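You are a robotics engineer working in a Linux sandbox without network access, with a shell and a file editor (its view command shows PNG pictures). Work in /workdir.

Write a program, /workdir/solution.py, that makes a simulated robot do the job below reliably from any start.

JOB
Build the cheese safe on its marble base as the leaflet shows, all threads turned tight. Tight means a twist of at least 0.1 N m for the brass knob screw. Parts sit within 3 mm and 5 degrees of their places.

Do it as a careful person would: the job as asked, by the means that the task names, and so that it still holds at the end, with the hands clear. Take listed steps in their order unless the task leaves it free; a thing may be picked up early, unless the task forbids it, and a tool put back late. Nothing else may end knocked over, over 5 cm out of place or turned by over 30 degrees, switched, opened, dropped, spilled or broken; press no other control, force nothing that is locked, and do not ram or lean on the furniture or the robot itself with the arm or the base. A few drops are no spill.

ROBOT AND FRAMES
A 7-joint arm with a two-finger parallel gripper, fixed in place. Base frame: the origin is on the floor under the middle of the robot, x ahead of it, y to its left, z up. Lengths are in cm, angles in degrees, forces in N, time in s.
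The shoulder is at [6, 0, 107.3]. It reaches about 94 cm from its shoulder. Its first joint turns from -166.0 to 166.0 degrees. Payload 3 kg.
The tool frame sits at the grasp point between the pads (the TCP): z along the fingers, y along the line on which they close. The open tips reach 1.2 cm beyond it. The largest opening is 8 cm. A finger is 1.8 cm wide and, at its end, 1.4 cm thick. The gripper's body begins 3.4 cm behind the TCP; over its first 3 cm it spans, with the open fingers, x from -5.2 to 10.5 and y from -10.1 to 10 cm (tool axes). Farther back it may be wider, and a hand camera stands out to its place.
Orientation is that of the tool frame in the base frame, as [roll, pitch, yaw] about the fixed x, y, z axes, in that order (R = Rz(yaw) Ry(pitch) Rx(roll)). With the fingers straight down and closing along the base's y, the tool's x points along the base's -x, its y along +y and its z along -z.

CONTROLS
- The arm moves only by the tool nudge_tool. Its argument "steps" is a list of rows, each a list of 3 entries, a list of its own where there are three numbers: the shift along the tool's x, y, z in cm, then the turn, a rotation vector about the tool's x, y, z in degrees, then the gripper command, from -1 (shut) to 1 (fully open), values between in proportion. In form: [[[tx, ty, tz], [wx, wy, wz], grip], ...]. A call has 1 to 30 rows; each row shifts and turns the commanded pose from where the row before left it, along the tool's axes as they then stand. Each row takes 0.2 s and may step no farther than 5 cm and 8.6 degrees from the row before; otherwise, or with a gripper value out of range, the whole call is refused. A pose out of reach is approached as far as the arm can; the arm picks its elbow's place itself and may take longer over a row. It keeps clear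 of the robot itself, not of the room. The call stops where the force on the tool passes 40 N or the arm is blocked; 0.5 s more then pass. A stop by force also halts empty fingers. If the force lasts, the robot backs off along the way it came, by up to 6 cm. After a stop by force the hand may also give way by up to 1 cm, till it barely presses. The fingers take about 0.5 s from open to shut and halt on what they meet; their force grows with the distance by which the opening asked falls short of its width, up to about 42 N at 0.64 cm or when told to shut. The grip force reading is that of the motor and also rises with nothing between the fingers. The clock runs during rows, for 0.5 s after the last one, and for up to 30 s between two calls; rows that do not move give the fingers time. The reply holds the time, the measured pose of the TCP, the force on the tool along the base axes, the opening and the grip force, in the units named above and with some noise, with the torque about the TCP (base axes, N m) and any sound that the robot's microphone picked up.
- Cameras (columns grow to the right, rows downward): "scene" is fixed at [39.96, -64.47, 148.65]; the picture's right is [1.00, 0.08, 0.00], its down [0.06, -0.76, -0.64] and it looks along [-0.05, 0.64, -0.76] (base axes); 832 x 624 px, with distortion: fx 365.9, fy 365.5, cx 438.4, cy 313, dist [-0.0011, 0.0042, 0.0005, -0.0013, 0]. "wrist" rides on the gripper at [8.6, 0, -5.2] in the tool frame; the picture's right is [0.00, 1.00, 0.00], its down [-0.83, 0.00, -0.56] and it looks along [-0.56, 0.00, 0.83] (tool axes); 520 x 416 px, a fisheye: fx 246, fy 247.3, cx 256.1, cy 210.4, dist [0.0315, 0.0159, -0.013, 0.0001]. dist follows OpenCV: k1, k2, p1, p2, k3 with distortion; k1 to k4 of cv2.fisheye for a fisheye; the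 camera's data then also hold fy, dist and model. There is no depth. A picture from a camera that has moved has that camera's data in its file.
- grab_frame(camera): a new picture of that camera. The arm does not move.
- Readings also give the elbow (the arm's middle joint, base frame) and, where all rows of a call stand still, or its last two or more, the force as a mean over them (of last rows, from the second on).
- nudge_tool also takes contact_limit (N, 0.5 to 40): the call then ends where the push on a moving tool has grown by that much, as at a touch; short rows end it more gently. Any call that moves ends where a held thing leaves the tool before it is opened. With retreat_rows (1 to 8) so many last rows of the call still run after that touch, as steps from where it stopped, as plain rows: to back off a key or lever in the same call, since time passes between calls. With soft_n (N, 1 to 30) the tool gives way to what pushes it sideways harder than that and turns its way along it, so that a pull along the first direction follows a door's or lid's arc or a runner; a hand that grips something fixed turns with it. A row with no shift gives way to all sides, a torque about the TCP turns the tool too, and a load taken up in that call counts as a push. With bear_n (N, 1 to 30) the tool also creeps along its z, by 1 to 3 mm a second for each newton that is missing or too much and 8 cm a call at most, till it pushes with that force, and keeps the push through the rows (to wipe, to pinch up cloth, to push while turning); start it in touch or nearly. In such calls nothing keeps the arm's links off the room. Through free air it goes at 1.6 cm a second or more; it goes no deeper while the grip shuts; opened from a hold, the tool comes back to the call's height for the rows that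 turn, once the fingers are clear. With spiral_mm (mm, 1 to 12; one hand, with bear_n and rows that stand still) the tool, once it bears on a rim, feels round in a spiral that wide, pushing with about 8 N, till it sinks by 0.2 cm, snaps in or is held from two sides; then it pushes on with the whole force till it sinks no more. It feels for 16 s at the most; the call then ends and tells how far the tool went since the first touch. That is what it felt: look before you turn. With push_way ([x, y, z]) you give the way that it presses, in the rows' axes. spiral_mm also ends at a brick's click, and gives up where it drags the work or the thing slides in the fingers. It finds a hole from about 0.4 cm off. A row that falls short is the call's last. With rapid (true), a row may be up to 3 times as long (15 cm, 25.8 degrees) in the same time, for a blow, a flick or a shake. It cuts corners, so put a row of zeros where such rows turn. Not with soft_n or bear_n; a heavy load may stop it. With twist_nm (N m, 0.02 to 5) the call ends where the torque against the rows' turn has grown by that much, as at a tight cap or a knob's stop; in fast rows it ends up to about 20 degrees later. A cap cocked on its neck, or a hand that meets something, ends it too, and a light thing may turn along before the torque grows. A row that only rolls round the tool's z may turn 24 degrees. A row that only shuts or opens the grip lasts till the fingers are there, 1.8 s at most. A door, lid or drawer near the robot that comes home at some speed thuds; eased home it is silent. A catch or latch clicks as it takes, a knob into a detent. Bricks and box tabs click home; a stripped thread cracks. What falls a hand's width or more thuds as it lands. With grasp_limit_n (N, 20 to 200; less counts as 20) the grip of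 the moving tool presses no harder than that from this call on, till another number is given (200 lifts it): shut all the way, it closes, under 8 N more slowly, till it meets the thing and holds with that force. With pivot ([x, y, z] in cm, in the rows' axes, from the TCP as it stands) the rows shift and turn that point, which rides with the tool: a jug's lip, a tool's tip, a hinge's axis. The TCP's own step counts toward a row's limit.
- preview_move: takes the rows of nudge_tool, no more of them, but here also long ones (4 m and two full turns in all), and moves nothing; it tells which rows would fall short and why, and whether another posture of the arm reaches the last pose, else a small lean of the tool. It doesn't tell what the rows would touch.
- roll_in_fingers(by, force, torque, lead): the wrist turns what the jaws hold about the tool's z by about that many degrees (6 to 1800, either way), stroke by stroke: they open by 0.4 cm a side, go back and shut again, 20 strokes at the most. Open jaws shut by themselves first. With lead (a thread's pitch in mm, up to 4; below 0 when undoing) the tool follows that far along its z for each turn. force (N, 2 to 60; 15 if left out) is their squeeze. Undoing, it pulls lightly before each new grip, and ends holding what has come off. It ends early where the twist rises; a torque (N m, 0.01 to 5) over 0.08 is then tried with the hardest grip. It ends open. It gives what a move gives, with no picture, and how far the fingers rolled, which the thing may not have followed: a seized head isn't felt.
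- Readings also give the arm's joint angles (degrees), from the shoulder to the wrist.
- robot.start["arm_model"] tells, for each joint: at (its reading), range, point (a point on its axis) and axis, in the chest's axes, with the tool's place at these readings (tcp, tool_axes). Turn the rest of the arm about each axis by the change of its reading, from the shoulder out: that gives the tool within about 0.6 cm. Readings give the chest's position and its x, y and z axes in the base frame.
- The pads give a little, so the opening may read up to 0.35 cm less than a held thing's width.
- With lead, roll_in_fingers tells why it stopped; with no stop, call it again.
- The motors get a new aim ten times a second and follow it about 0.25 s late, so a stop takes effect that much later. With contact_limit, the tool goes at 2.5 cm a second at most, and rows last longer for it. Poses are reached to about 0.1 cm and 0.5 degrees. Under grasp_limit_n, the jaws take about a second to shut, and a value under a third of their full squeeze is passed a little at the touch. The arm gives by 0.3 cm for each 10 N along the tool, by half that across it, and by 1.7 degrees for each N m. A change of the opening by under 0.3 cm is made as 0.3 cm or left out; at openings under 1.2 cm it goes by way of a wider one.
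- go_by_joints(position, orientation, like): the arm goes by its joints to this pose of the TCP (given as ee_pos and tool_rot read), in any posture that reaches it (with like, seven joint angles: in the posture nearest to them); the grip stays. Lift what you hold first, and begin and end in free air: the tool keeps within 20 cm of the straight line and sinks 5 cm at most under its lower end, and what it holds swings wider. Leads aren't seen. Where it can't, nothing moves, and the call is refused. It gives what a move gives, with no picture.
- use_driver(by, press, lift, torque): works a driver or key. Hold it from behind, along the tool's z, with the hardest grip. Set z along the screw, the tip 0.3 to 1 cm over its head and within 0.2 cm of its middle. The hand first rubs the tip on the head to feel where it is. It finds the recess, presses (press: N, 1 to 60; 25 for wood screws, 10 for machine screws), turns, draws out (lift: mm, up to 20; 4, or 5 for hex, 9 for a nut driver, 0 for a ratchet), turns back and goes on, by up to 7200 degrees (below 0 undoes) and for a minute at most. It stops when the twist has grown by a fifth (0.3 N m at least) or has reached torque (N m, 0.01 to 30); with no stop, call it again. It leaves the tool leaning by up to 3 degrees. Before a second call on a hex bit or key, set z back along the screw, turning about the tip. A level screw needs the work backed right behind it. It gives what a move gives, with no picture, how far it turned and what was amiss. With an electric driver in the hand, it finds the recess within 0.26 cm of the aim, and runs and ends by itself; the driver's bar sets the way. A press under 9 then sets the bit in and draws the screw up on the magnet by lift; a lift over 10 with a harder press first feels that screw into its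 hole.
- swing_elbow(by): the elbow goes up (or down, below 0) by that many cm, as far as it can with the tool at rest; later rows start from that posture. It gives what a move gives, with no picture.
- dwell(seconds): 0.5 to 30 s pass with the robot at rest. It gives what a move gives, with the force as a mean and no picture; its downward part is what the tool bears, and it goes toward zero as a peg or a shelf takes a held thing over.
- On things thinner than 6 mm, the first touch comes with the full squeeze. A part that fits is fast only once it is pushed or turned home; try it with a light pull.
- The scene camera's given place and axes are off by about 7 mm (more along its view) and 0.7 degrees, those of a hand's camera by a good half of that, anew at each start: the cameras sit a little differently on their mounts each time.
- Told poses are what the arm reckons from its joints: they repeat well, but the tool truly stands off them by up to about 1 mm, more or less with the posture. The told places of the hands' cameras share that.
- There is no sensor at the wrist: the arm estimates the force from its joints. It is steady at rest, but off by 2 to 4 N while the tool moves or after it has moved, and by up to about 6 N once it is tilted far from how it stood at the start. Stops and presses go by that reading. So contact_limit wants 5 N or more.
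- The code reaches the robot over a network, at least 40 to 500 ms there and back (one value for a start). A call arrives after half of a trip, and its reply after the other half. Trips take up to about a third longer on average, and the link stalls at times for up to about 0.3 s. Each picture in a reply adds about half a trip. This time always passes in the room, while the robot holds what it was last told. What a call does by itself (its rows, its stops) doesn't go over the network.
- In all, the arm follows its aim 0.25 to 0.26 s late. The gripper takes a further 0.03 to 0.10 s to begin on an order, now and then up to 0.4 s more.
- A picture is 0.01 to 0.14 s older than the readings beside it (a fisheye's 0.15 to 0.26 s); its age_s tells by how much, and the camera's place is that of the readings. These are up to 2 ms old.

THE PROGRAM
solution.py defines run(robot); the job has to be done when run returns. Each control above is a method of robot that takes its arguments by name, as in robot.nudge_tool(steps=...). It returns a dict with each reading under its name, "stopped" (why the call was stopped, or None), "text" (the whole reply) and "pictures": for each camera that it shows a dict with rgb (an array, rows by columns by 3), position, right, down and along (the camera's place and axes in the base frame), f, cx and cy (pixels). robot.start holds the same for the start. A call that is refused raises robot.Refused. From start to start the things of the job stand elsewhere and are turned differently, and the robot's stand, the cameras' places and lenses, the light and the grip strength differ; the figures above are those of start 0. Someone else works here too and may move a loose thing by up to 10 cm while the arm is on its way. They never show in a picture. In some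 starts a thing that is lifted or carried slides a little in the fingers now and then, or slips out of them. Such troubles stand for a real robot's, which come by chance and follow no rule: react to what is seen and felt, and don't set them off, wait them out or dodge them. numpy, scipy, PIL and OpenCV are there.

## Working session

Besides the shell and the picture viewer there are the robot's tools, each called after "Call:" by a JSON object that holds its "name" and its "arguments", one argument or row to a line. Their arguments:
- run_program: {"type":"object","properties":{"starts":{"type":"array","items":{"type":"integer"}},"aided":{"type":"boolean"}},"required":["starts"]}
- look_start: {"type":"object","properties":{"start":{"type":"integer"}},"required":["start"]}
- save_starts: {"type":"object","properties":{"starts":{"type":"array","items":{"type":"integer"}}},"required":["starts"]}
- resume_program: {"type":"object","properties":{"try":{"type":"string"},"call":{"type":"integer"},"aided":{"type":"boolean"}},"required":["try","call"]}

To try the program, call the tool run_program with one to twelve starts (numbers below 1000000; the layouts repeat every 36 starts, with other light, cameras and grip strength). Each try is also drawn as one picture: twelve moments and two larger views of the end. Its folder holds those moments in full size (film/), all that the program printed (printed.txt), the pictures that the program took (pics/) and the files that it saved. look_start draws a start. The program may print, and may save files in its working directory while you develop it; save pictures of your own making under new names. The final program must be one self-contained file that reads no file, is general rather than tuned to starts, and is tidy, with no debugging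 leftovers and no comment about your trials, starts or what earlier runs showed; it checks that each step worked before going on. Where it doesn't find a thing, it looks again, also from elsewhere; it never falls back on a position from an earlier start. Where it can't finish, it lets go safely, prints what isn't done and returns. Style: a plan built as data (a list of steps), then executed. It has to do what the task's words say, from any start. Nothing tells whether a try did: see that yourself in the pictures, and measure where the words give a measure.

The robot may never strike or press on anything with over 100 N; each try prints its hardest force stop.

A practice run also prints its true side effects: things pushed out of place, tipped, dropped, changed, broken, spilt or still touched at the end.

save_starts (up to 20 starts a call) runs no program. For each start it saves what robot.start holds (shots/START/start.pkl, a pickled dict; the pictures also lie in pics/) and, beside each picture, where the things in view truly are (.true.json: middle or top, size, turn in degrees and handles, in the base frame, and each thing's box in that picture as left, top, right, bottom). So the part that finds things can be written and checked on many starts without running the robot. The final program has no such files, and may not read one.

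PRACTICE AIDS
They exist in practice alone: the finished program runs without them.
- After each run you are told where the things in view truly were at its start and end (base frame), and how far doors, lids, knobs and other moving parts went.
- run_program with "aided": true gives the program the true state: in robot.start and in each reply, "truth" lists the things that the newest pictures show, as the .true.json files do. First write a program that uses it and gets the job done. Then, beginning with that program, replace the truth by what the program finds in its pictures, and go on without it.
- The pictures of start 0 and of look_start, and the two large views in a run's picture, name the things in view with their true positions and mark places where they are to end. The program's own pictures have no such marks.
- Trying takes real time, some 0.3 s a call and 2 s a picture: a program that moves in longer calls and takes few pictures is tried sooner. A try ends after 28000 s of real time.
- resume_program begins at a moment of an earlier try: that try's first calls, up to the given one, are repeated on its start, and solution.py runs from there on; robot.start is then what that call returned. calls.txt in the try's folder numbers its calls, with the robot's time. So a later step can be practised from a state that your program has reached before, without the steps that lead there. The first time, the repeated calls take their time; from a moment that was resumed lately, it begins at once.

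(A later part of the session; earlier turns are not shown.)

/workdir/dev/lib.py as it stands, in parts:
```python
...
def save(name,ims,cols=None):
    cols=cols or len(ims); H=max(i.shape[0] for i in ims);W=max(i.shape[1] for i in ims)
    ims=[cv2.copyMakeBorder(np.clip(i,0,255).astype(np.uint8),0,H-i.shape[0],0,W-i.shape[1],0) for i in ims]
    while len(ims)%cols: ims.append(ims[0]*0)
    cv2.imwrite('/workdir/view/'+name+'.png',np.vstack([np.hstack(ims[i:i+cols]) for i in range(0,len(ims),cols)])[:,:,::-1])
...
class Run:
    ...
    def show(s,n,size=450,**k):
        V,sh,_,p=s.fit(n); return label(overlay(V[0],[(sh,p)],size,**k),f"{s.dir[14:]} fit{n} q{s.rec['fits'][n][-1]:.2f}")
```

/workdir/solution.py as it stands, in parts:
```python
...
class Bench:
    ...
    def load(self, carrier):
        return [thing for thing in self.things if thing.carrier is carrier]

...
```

View /workdir/runs/023_start29/film.png

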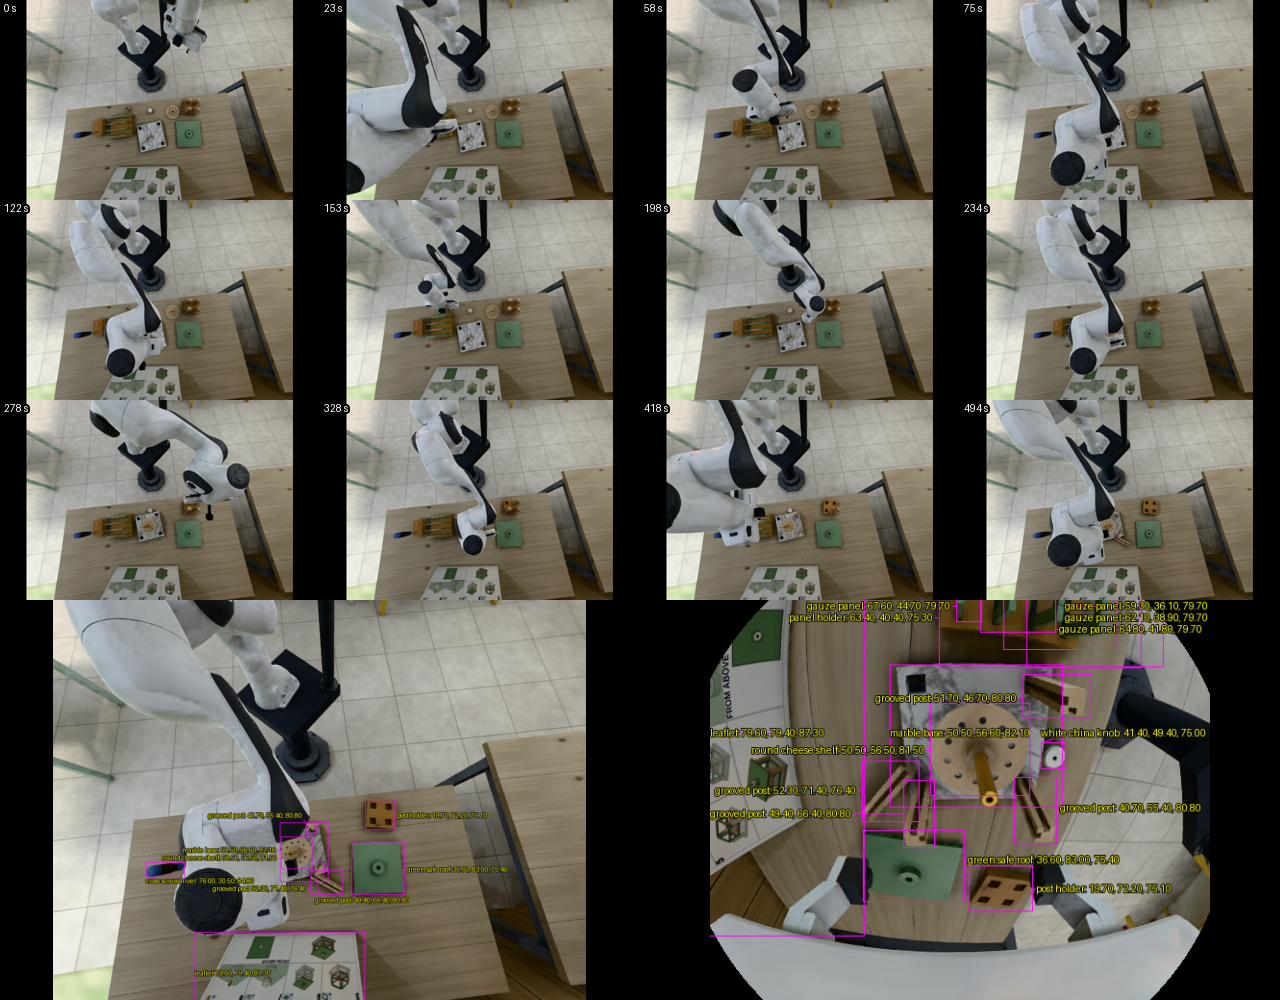

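```bash
cd /workdir; for s in 29 10; do grep -E "held |width|left the tool" runs/023_start$s/trace.txt | sed 's/  */ /g' | cut -c1-170; done; grep -n -B8 -A3 "left the tool" runs/023_start10/trace.txt | sed 's/  */ /g' | cut -c1-200; sed -n '100,103p' runs/023_start10/calls.txt | cut -c1-300
```

```text
width sleeve 2.32
 fit 19 held sleeve [20] q0.62 n68 [ 0.04 0.03 0.03 -0.26 -0.02 -0.04] | [55.06 62.27 97.21] 21.64 T [ 0.06 0.19 -0.04] 147 tilt 1
 fit 20 held sleeve [21] q0.76 n67 [-0.02 -0.04 0.01 -0.24 0.11 -0. ] | [54.93 62.19 90.7 ] 21.63 T [ 0.04 0.1 -0.05] 147 tilt 0
width shelf 2.68
 fit 26 held shelf [25] q0.86 n77 [ 0.01 0.01 0.01 0.02 0.03 -0. ] | [54.52 61.63 97.27] -8.12 T [0.02 0.03 0.07] 70 tilt 0
 fit 27 held shelf [26] q0.86 n77 [-0. -0. 0. 0.01 0.04 -0. ] | [55.05 62.21 90.72] -8.12 T [0.05 0.01 0.02] 70 tilt 0
width post 2.16
 fit 54 held post [35] q0.87 n133 [ 0.06 0.01 -0.02 -0.26 -0.07 -0.27] | [47.77 63.92 97.2 ] -128.38 T [0.06 0.07 0. ] -0 tilt 0
 fit 55 held post [36] q0.88 n133 [-0.01 0.01 -0.02 -0.07 0.16 -0.22] | [49.32 66.39 76.73] -128.6 T [ 0.06 0.11 -0.07] -1 tilt 0
width post 2.16
 fit 61 held post [40] q0.89 n133 [-0.01 0.06 -0.01 0.31 -0.02 -0.07] | [40.7 55.52 97.24] -38.08 T [-0. -0. 0.04] -0 tilt 0
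 fit 62 held post [41] q0.88 n133 [-0.01 0.02 -0.02 0.02 -0.02 -0.37] | [40.81 55.3 76.75] -38.44 T [-0.12 0.03 0.05] -0 tilt 0
 fit 64 held post [42] q0.94 n133 [-0.01 -0.02 -0.02 -0.2 -0. -0.05] | [40.73 55.35 76.67] -38.22 T [-0.1 0.11 0.07] -0 tilt 1
width post 2.16
 fit 70 held post [46] q0.85 n103 [-0.04 -0.05 -0.01 -0.2 0.2 0.18] | [51.56 46.68 97.29] 51.65 T [-0.03 0.11 -0.01] 1 tilt 0
 fit 71 held post [47] q0.86 n103 [ 0.01 -0.01 -0.02 -0.18 -0.12 -0.2 ] | [51.7 46.66 76.81] 51.45 T [-0.04 0.09 0.01] 0 tilt 0
width post 2.16
 . 182 472.1 [53.21, 58.16, 107.81] [-179.8, -0.2, 163.2] [0.0, 0.8, -0.3] 0.0 stopped in row 30: the held thing left the tool; the commanded pose is now the measured on 
width sleeve 2.32
 fit 21 held sleeve [20] q0.99 n67 [ 0.03 0.03 0.02 -0.16 0.28 0. ] | [42.65 42.68 97.27] 8.61 T [-0.04 0.07 -0.08] 85 tilt 0
 fit 22 held sleeve [21] q0.99 n67 [-0.01 -0.01 0.01 0.03 -0.01 -0. ] | [42.56 42.7 90.76] 8.58 T [-0.03 -0.01 0.01] 85 tilt 1
width shelf 2.69
 fit 28 held shelf [25] q0.95 n78 [0.01 0.02 0.02 0.06 0.09 0. ] | [42.68 42.72 97.22] 9.06 T [-0.01 0.02 0.02] 71 tilt 0
 fit 29 held shelf [26] q0.95 n78 [-0. -0. 0. -0.01 -0. -0. ] | [42.7 42.75 90.69] 8.57 T [ 0. 0.04 -0.01] 72 tilt 0
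width post 2.16
 . 102 292.1 [38.66, 53.86, 107.79] [179.7, 0.0, -125.0] [-0.8, -0.2, -0.1] 0.0 stopped in row 22: the held thing left the tool; the commanded pose is now the measured on
174- view 32 call 96
175- fit 52 stand [32] q0.94 n434 [ 0.02 0.01 -0.01 0. 0. -0.04] | [15.5 64.33 73.99] 39.95 T [-0.1 0.03 -0.01] 90 tilt 0
176- . 97 278.3 [15.2, 60.21, 89.87] [-179.8, 0.2, -49.8] [-0.63, -0.82, 0.86] 3.61 
177- . 98 279.9 [15.2, 60.21, 89.87] [-179.8, 0.2, -49.8] [-0.66, -0.84, 0.84] 3.61 
178- . 99 283.1 [15.23, 60.17, 85.31] [-179.8, 0.2, -49.8] [-1.31, 0.28, 0.99] 3.61 
179- . 100 284.7 [15.24, 60.17, 85.32] [-179.8, 0.2, -49.8] [-1.38, 0.23, 1.02] 2.16 
180-width post 2.16
181- . 101 287.0 [15.21, 60.14, 87.6] [-179.8, 0.2, -49.8] [-1.96, 1.03, -0.78] 2.16 
182: . 102 292.1 [38.66, 53.86, 107.79] [179.7, 0.0, -125.0] [-0.8, -0.2, -0.1] 0.0 stopped in row 22: the held thing left the tool; the commanded pose is now the measured on heard: thud
183-TROUBLE set post 1 it slipped out of the fingers
184- . 103 294.2 [38.7, 53.87, 107.8] [179.7, 0.0, -125.0] [-1.87, 0.14, -1.3] 8.01 
185- . 104 297.4 [38.64, 53.92, 98.72] [-179.9, 0.1, -121.4] [-0.9, -0.6, 1.03] 8.01 
100 284.7 s nudge_tool
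101 287.0 s nudge_tool
102 292.1 s nudge_tool
103 294.2 s nudge_tool
```

```bash
cd /workdir; grep -A60 "STEP put on the roof" runs/023_start7/trace.txt | sed 's/  */ /g' | cut -c1-190 | grep -v view; grep -E "stuck roof|down roof|grasp roof" runs/023_start7/trace.txt | cut -c1-100 | tail -22
```

```text
STEP put on the roof call 303 cpu 49
 . 304 802.1 [53.62, 60.88, 88.89] [180.0, 0.4, -44.4] [-1.41, 1.35, -1.36] 8.0 
grasp roof yaw -160.0 tilt 45.0 (0.98,)
 . 305 809.6 [33.35, 79.84, 98.7] [179.8, -45.1, 47.9] [-1.7, 2.4, -0.3] 8.0 
 . 306 810.9 [33.37, 79.84, 98.69] [179.8, -45.1, 47.9] [-2.06, 2.54, -0.45] 8.0 
 fit 119 roof [77] q1.00 n176 [-0.07 -0.01 -0.02 0. 0. 0.03] | [35.53 82.24 73.99] 27.65 T [-0.07 0.04 -0.01] 180 tilt 0
 . 308 820.1 [33.38, 79.82, 79.98] [179.8, -45.1, 47.9] [-0.43, 3.25, 1.68] 8.0 
 fit 120 roof [78] q1.00 n145 [ 0.06 -0.05 -0.05 0. 0. 0.04] | [35.58 82.18 73.97] 27.69 T [-0.02 -0.02 -0.03] 180 tilt 0
 . 310 822.0 [33.38, 79.82, 79.98] [179.8, -45.1, 47.9] [-0.44, 3.26, 1.7] 6.4 
 . 311 823.5 [33.43, 79.75, 79.97] [179.8, -45.1, 47.9] [-0.2, 3.12, 2.61] 6.4 
 . 312 826.7 [35.56, 82.19, 76.79] [179.8, -45.1, 48.0] [-0.99, 1.31, 1.47] 6.4 
 . 313 828.2 [35.57, 82.18, 76.8] [179.8, -45.1, 47.9] [-1.14, 1.84, 1.37] 4.3 
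width roof 4.3
 . 314 831.4 [33.4, 79.79, 79.95] [179.8, -45.1, 48.0] [0.53, 2.57, -1.86] 4.3 
 . 315 838.5 [40.28, 52.8, 100.03] [179.8, -44.8, -94.0] [-1.0, 1.9, -1.5] 4.24 
 . 316 843.4 [57.37, 49.97, 100.05] [179.4, -44.9, 155.8] [-0.48, 0.92, -2.11] 4.24 
 fit 121 base [79] q0.82 n186 [ 0.06 -0.04 -0. 0. 0. -0. ] | [48.8 55.81 74.01] 45.33 T [-0. -0.09 -0.01] 90 tilt 0
 . 318 846.9 [48.77, 55.79, 100.0] [179.4, -44.9, 155.8] [1.97, 0.19, -1.74] 4.24 
 . 319 850.9 [48.8, 55.83, 93.45] [179.4, -44.9, 155.8] [-1.28, 0.81, -0.74] 4.23 
 fit 122 held roof [80] q0.45 n119 [-0.15 -0.13 0.03 -0.64 0.46 -0.31] | [48.65 55.72 90.69] 135.06 T [-0.14 -0.07 0.89] 175 tilt 1
 . 321 853.4 [48.85, 55.82, 93.14] [178.5, -45.0, 157.0] [-3.68, -2.28, -0.23] 4.23 
 . 322 855.5 [48.89, 55.83, 92.66] [178.6, -45.0, 156.9] [-0.3, 0.8, 1.5] 4.23 stopped in row 7: the force on the tool changed by as much as was asked; the commanded pos
stuck roof (0.0, 0.0) [-0.01 0.08 -0.26]
 . 323 857.2 [48.84, 55.82, 93.38] [178.6, -45.0, 156.9] [0.11, 0.8, -2.78] 4.23 
 fit 123 held roof [81] q0.47 n121 [-0.09 -0.06 0.03 -0.67 0.22 -0.41] | [48.61 55.67 90.65] 135.13 T [-0.18 -0.22 0.95] 174 tilt 2
 . 325 859.9 [48.9, 55.86, 93.2] [178.3, -45.3, 157.2] [-3.62, -4.01, 0.25] 4.23 
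 . 326 861.3 [48.91, 55.81, 92.97] [178.0, -45.2, 157.3] [-2.6, -2.4, -1.9] 4.23 stopped in row 4: the force on the tool changed by as much as was asked; the commanded pos
stuck roof (0.0, 0.0) [-0.01 0.17 0.07]
 . 327 863.0 [48.92, 55.84, 93.28] [178.4, -45.1, 157.1] [-2.19, -1.7, -4.46] 4.23 
 fit 124 held roof [82] q0.48 n121 [-0.04 -0.01 0.04 -0.19 -0.02 -0.07] | [48.65 55.69 90.59] 135.17 T [-0.24 -0.2 0.99] 174 tilt 3
 . 329 865.3 [48.94, 55.83, 93.28] [178.3, -45.2, 157.8] [-4.56, -6.66, -0.21] 4.23 
 . 330 866.9 [48.98, 55.8, 93.02] [177.7, -45.2, 158.1] [-2.5, -1.9, -1.9] 4.23 stopped in row 4: the force on the tool changed by as much as was asked; the commanded pos
stuck roof (0.0, 0.1) [-0.04 0.15 0.16]
 . 331 868.6 [48.95, 55.86, 93.22] [178.0, -45.0, 158.0] [-4.37, -4.71, -4.94] 4.23 
 fit 125 held roof [83] q0.46 n120 [-0.06 -0.01 0.05 -0.38 0.18 -0.32] | [48.63 55.71 90.58] 135.38 T [-0.26 -0.17 1.08] 173 tilt 5
 . 333 871.1 [49.06, 55.92, 93.28] [177.8, -44.9, 158.2] [-7.94, -9.33, -0.67] 4.23 
 . 334 872.5 [49.11, 55.91, 93.26] [177.9, -45.0, 158.2] [-5.7, -6.7, 0.7] 4.23 stopped in row 3: the force on the tool changed by as much as was asked; the commanded pos
stuck roof (0.0, -0.1) [-0.03 0.04 0.45]
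 . 335 874.0 [49.12, 55.91, 93.26] [177.6, -44.9, 158.4] [-7.34, -9.68, 0.1] 4.23 
 fit 126 held roof [84] q0.44 n120 [-0.07 -0.04 -0. -0.39 0.42 -0.2 ] | [48.74 55.73 90.61] 135.42 T [-0.15 -0.15 1.21] 173 tilt 9
 . 337 876.3 [49.13, 55.88, 93.26] [176.9, -45.0, 158.6] [-7.75, -11.78, 3.72] 4.23 
 . 338 878.0 [49.18, 55.92, 93.12] [177.0, -45.0, 158.6] [-3.3, -2.0, 0.1] 4.24 stopped in row 5: the force on the tool changed by as much as was asked; the commanded pos
stuck roof (0.1, 0.0) [-0.06 -0.05 0.3 ]
 . 339 879.5 [49.17, 55.91, 93.29] [176.8, -44.9, 158.7] [-0.38, 0.77, -0.99] 4.24 
 fit 127 held roof [85] q0.43 n124 [-0.2 0.07 0.6 -2.71 -7.72 0.42] | [48.66 55.86 91.24] 135.47 T [-0.53 -0.07 1.73] 174 tilt 10
 . 341 881.8 [49.17, 55.89, 93.11] [176.8, -44.9, 158.7] [0.51, 0.19, -1.61] 4.24 
 . 342 883.4 [49.14, 55.9, 92.83] [176.8, -44.9, 158.7] [0.5, -0.6, -0.2] 4.24 stopped in row 4: the force on the tool changed by as much as was asked; the commanded pos
stuck roof (-0.1, 0.0) [-0.05 -0.01 0.01]
 . 343 885.1 [49.19, 55.92, 93.28] [176.8, -44.9, 158.7] [-0.29, 1.05, -3.17] 4.24 
 fit 128 held roof [86] q0.44 n124 [-0.28 0.08 0.59 -3.14 -8.4 0.29] | [48.6 55.88 91.22] 135.31 T [-0.61 -0.04 1.71] 174 tilt 10
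 . 345 887.4 [49.01, 55.92, 93.08] [176.9, -44.8, 158.7] [1.56, 0.29, -2.0] 4.24 
down roof (-0.1, 0.1) 0.08
grasp roof yaw -160.0 tilt 45.0 (0.98,)
down roof (0.0, 0.0) 0.64
down roof (0.0, 0.0) 0.81
down roof (0.0, 0.1) 0.79
down roof (0.0, -0.1) 0.57
down roof (0.1, 0.0) 0.57
down roof (-0.1, 0.0) 1.95
down roof (0.1, 0.1) 1.23
stuck roof (-0.1, -0.1) [-0.05  0.02  0.15]
stuck roof (0.1, -0.1) [-0.05  0.02  0.2 ]
stuck roof (-0.1, 0.1) [-0.04  0.    0.05]
down roof (0.0, 0.2) 1.28
stuck roof (0.0, -0.2) [-0.05  0.08  0.15]
stuck roof (0.2, 0.0) [0.19 0.1  0.18]
stuck roof (-0.2, 0.0) [-0.1  -0.01  0.46]
down roof (0.0, 0.0) -0.07
grasp roof yaw -160.0 tilt 40.0 (0.98,)
down roof (0.0, 0.0) 2.68
down roof (0.0, 0.0) 2.67
stuck roof (0.0, 0.1) [ 0.05  0.17 -0.07]
down roof (0.0, -0.1) -0.05
```

```bash
cd /workdir; grep -A22 "STEP slide the sleeve" runs/023_start11/trace.txt | sed 's/  */ /g' | cut -c1-230 | grep -v view; ls runs/023_start11 runs/023_start11/film; grep -A40 "STEP put the screwdriver" runs/023_start19/trace.txt | sed 's/  */ /g' | cut -c1-170 | grep -E "fit|down|stuck"; grep -h "driver" runs/023_start19/trace.txt | head -8 | sed 's/  */ /g' | cut -c1-170
```

```text
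STEP slide the sleeve over the rod call 41 cpu 32
 . 42 119.1 [52.13, 52.35, 94.35] [179.9, -0.1, 38.8] [0.98, -1.01, 0.85] 6.0 
grasp sleeve yaw -160.0 tilt 40.0 (0.72,)
 . 43 126.2 [70.16, 56.1, 98.69] [-179.7, -39.8, 19.7] [1.91, -0.63, 2.09] 6.0 
 fit 18 sleeve [18] q1.00 n48 [-0.03 -0.01 0. 0. 0. 0. ] | [72.91 57.09 74.02] 0.0 T [ 0.01 -0.01 -0.03] 143 tilt 0
 . 45 134.5 [70.1, 56.17, 81.52] [-179.7, -39.8, 19.7] [1.55, 1.36, 3.05] 6.0 
 fit 19 sleeve [19] q0.69 n48 [-0.06 -0.02 -0. 0. 0. 0. ] | [72.85 57.07 74.02] 0.0 T [-0.05 -0.03 -0.03] 143 tilt 0
 . 47 136.1 [70.1, 56.17, 81.53] [-179.7, -39.8, 19.7] [1.63, 1.49, 3.1] 4.0 
 . 48 137.5 [70.1, 56.17, 81.53] [-179.7, -39.8, 19.7] [1.63, 1.49, 3.09] 4.0 
 . 49 139.5 [71.98, 56.59, 79.31] [-179.8, -39.7, 19.8] [0.3, -0.7, 2.0] 4.0 stopped in row 4: the arm was blocked; the commanded pose is now the measured one the forearm leant on something, up to 24 N stops so far: 1
TROUBLE slide the sleeve over the rod the arm was stopped (stopped in row 4: the arm was blocked; the commanded pose is now the measured one)
 . 50 142.1 [72.07, 56.53, 82.4] [-179.8, -39.8, 19.7] [2.06, -0.34, 1.86] 4.0 the forearm leant on something, up to 7 N stops so far: 1
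 . 51 149.9 [71.93, 56.56, 98.88] [-179.7, -39.8, 19.7] [1.27, -0.25, 2.6] 4.0 the forearm leant on something, up to 6 N stops so far: 1
 . 52 151.3 [71.93, 56.56, 98.88] [-179.7, -39.8, 19.7] [1.22, -0.46, 2.69] 6.0 stops so far: 1
grasp sleeve yaw -160.0 tilt 40.0 (0.74,)
 . 53 155.9 [70.06, 56.05, 98.79] [-180.0, -40.1, 19.9] [1.51, -0.38, 3.52] 6.0 stops so far: 1
 fit 20 sleeve [20] q1.00 n48 [0.04 0. 0. 0. 0. 0. ] | [72.89 57.07 74.02] 0.0 T [-0.01 -0.03 -0.03] 143 tilt 0
 . 55 164.2 [70.11, 56.05, 81.67] [-180.0, -40.1, 19.9] [1.81, -0.23, 2.45] 6.0 stops so far: 1
 fit 21 sleeve [21] q0.73 n48 [-0.03 0.01 0. 0. 0. 0. ] | [72.87 57.08 74.02] 0.0 T [-0.03 -0.02 -0.03] 143 tilt 0
runs/023_start11:
calls.txt
film
film.png
pics
printed.txt
rec.pkl
solution.py
trace.txt

runs/023_start11/film:
00_0s.png
01_15s.png
02_31s.png
03_46s.png
04_62s.png
05_73s.png
06_81s.png
07_119s.png
08_134s.png
09_150s.png
10_180s.png
11_200s.png
 fit 151 block [101] q1.00 n86 [-0. -0. -0. 0. 0. -0.04] | [66.97 2.27 74.02] -54.11 T [-0.03 -0.03 0.07] -0 tilt 0
 fit 152 held driver [101] q0.63 n81 [ 0.02 0.1 0. 0.29 -0.03 -0. ] | [69.49 4.2 93.55] -53.93 T [ 0.4 0.24 -0.05] 98 tilt 85
 fit 153 held driver [102] q0.58 n81 [-0. -0.01 -0. -0.03 0.02 0. ] | [69.45 4.11 78.99] -53.91 T [ 0.37 0.15 -0.01] 98 tilt 85
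 fit 154 block [102] q1.00 n84 [-0.01 0. -0.01 0. 0. 0.03] | [66.97 2.28 74.01] -54.08 T [-0.03 -0.02 0.06] -0 tilt 0
down driver (0.0, 0.0) 0.0
 fit 155 driver [103] q0.50 n84 [0.06 0.05 0.1 0. 0. 0. ] | [69.45 4.08 74.62] -54.08 T [0.35 0.18 0.12] 95 tilt 85
 fit 156 block [104] q0.88 n86 [-0.15 -0.11 -0.01 0. 0. -0.08] | [66.82 2.16 74.01] -54.16 T [ 0.02 -0.04 0.06] -0 tilt 0
 fit 157 driver [104] q0.41 n75 [0.13 0.19 0.13 0. 0. 0. ] | [69.38 4.11 74.65] -54.16 T [0.28 0.21 0.15] 95 tilt 85
 fit 158 block [105] q0.77 n104 [-0.01 -0.01 -0.01 0. 0. -0.1 ] | [66.81 2.15 74.01] -54.26 T [ 0.01 -0.05 0.06] -0 tilt 0
 fit 159 driver [105] q0.36 n75 [ 0.01 0.02 0.01 -0. -0. -0. ] | [69.25 3.93 74.53] -54.26 T [0.2 0. 0.03] 95 tilt 85
 fit 160 block [108] q0.90 n86 [ 0.01 -0.02 -0.01 0. 0. 0.07] | [66.82 2.13 74.01] -54.19 T [ 0.02 -0.07 0.06] -0 tilt 0
 fit 161 driver [108] q0.32 n75 [0.02 0. 0.03 0. 0. 0. ] | [69.27 3.88 74.55] -54.19 T [ 0.17 -0.02 0.05] 95 tilt 85
 fit 145 driver [95, 96] q0.39 n163 [-0. 0.01 0. 0.15 0.29 0. ] | [69.23 3.89 74.52] -54.1 T [ 0.08 -0.14 0.02] 94 tilt 86
grasp driver yaw 90.0 tilt 0.0 (0.99,)
width driver 3.17
 fit 149 held driver [100] q0.65 n81 [ 0.03 0.18 0.01 0.31 -0.05 0. ] | [47.03 33.59 92.03] -5.58 T [ 0.11 0.29 -0.07] 92 tilt 86
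STEP put the screwdriver back call 406 cpu 66
 fit 152 held driver [101] q0.63 n81 [ 0.02 0.1 0. 0.29 -0.03 -0. ] | [69.49 4.2 93.55] -53.93 T [ 0.4 0.24 -0.05] 98 tilt 85
 fit 153 held driver [102] q0.58 n81 [-0. -0.01 -0. -0.03 0.02 0. ] | [69.45 4.11 78.99] -53.91 T [ 0.37 0.15 -0.01] 98 tilt 85
down driver (0.0, 0.0) 0.0
```

View /workdir/runs/023_start11/film.png

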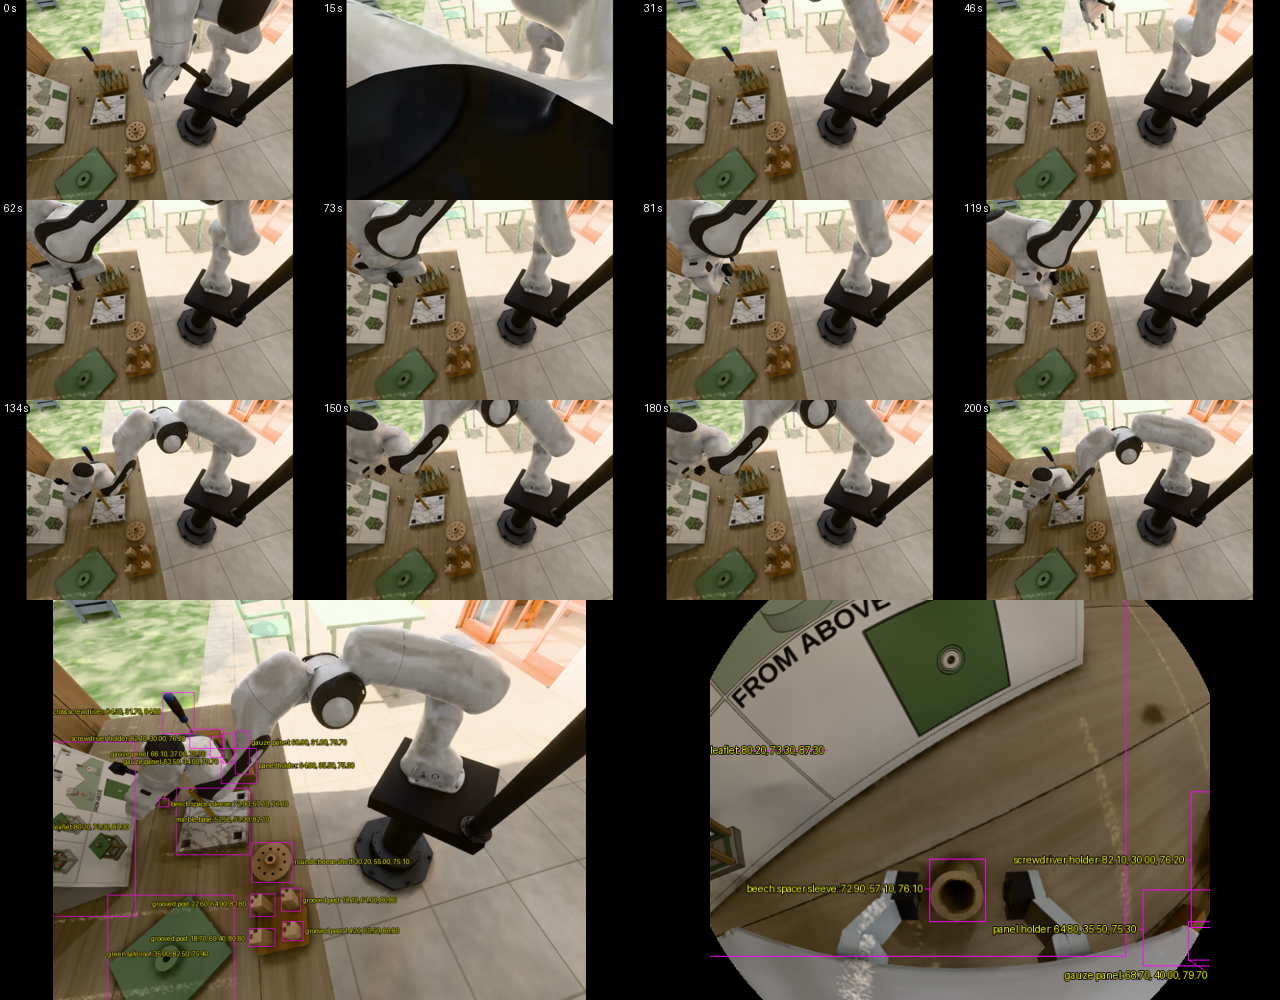

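```bash
cd /workdir; grep -n -A12 "wrist = wrist_of" runs/022_start11/solution.py | head -24; grep -E "leant|grasp sleeve" runs/022_start11/trace.txt | sed 's/  */ /g' | cut -c1-200 | head; python3 - <<'E'
import pickle
s=pickle.load(open('/workdir/shots/0/start.pkl','rb'))
for k,v in s['arm_model'].items(): print(k,v)
E
```

```text
749:    wrist = wrist_of(tool)
750-    span = min(norm(wrist - SHOULDER), UPPER_ARM + FOREARM)
751-    out = unit(wrist - SHOULDER)
752-    right = unit(np.cross(out, Z))
753-    ahead = (span ** 2 + UPPER_ARM ** 2 - FOREARM ** 2) / (2 * span)
754-    elbow = SHOULDER + ahead * out + np.sqrt(max(UPPER_ARM ** 2 - ahead ** 2, 0)) * np.cross(right, out)
755-    for a, b in ((wrist, elbow), (wrist + 7.5 * right, elbow), (wrist, wrist + 7.5 * right)):
756-        share = np.clip((cloud - a) @ (b - a) / norm(b - a) ** 2, 0, 1)
757-        gaps.append(np.linalg.norm(cloud - a - share[:, None] * (b - a), axis=1).min() - 5.8)
758-    return min(gaps)
759-
760-
761-def eased(length, pace, first, last):
grasp sleeve yaw -120.0 tilt 35.0 (0.12, 0.99)
 . 50 134.9 [72.95, 56.96, 78.2] [-179.7, -35.2, 59.4] [0.88, 0.56, 4.57] 4.0 the forearm leant on something, up to 9 N
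 . 51 136.2 [72.85, 56.95, 78.08] [-179.7, -35.2, 59.9] [2.35, 0.27, 2.77] 2.3 the forearm leant on something, up to 6 N
 . 52 139.3 [71.57, 54.76, 81.76] [-179.7, -35.2, 59.9] [0.14, 1.6, 1.87] 2.3 the forearm leant on something, up to 7 N
at [39.17, -16.64, 0.13, 144.16, 0.04, 52.48, 39.29]
range [[-164.0, 164.0], [-99.0, 99.0], [-164.0, 164.0], [6.0, 174.0], [-164.0, 164.0], [-33.0, 179.0], [-209.0, 119.0]]
point [[6.0, 0.0, 0.0], [6.0, 0.0, 0.0], [-1.02, -5.72, 30.28], [5.1, -0.71, 32.64], [32.57, 21.75, 15.8], [32.57, 21.75, 15.8], [39.38, 27.32, 5.1]]
axis [[0.0, 0.0, 1.0], [-0.6316, 0.7753, 0.0], [-0.222, -0.1809, 0.9581], [-0.6333, 0.7739, -0.0006], [0.6141, 0.502, -0.609], [-0.6329, 0.7742, -0.0001], [0.0001, 0.0, -1.0]]
slides [False, False, False, False, False, False, False]
tcp [39.38, 27.32, -4.9]
tool_axes [[-1.0, 0.0004, -0.0001], [0.0004, 1.0, 0.0], [0.0001, 0.0, -1.0]]
```

View /workdir/runs/023_start11/film/11_200s.png

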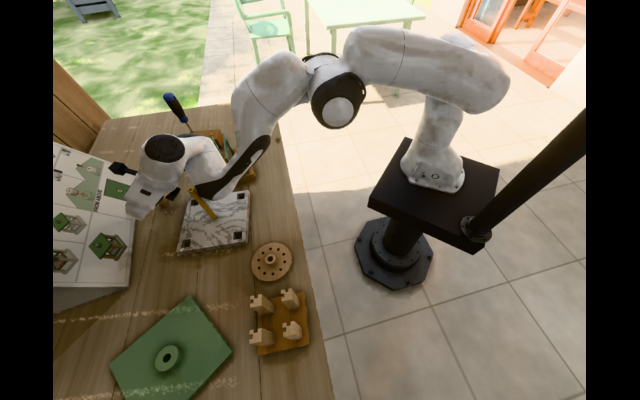

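```bash
cd /workdir; cat > /tmp/c.py <<'E'
exec(open('/workdir/dev/lib.py').read())
r=Run('023_start19'); ims=[r.show(n,480) for n in (145,149,155,161)]
r=Run('023_start3'); ims+=[r.show(150,480)]
r=Run('023_start7'); ims+=[r.show(122,480)]
save('a',ims,3)
E
python3 /tmp/c.py
```

```text
(no output)
```

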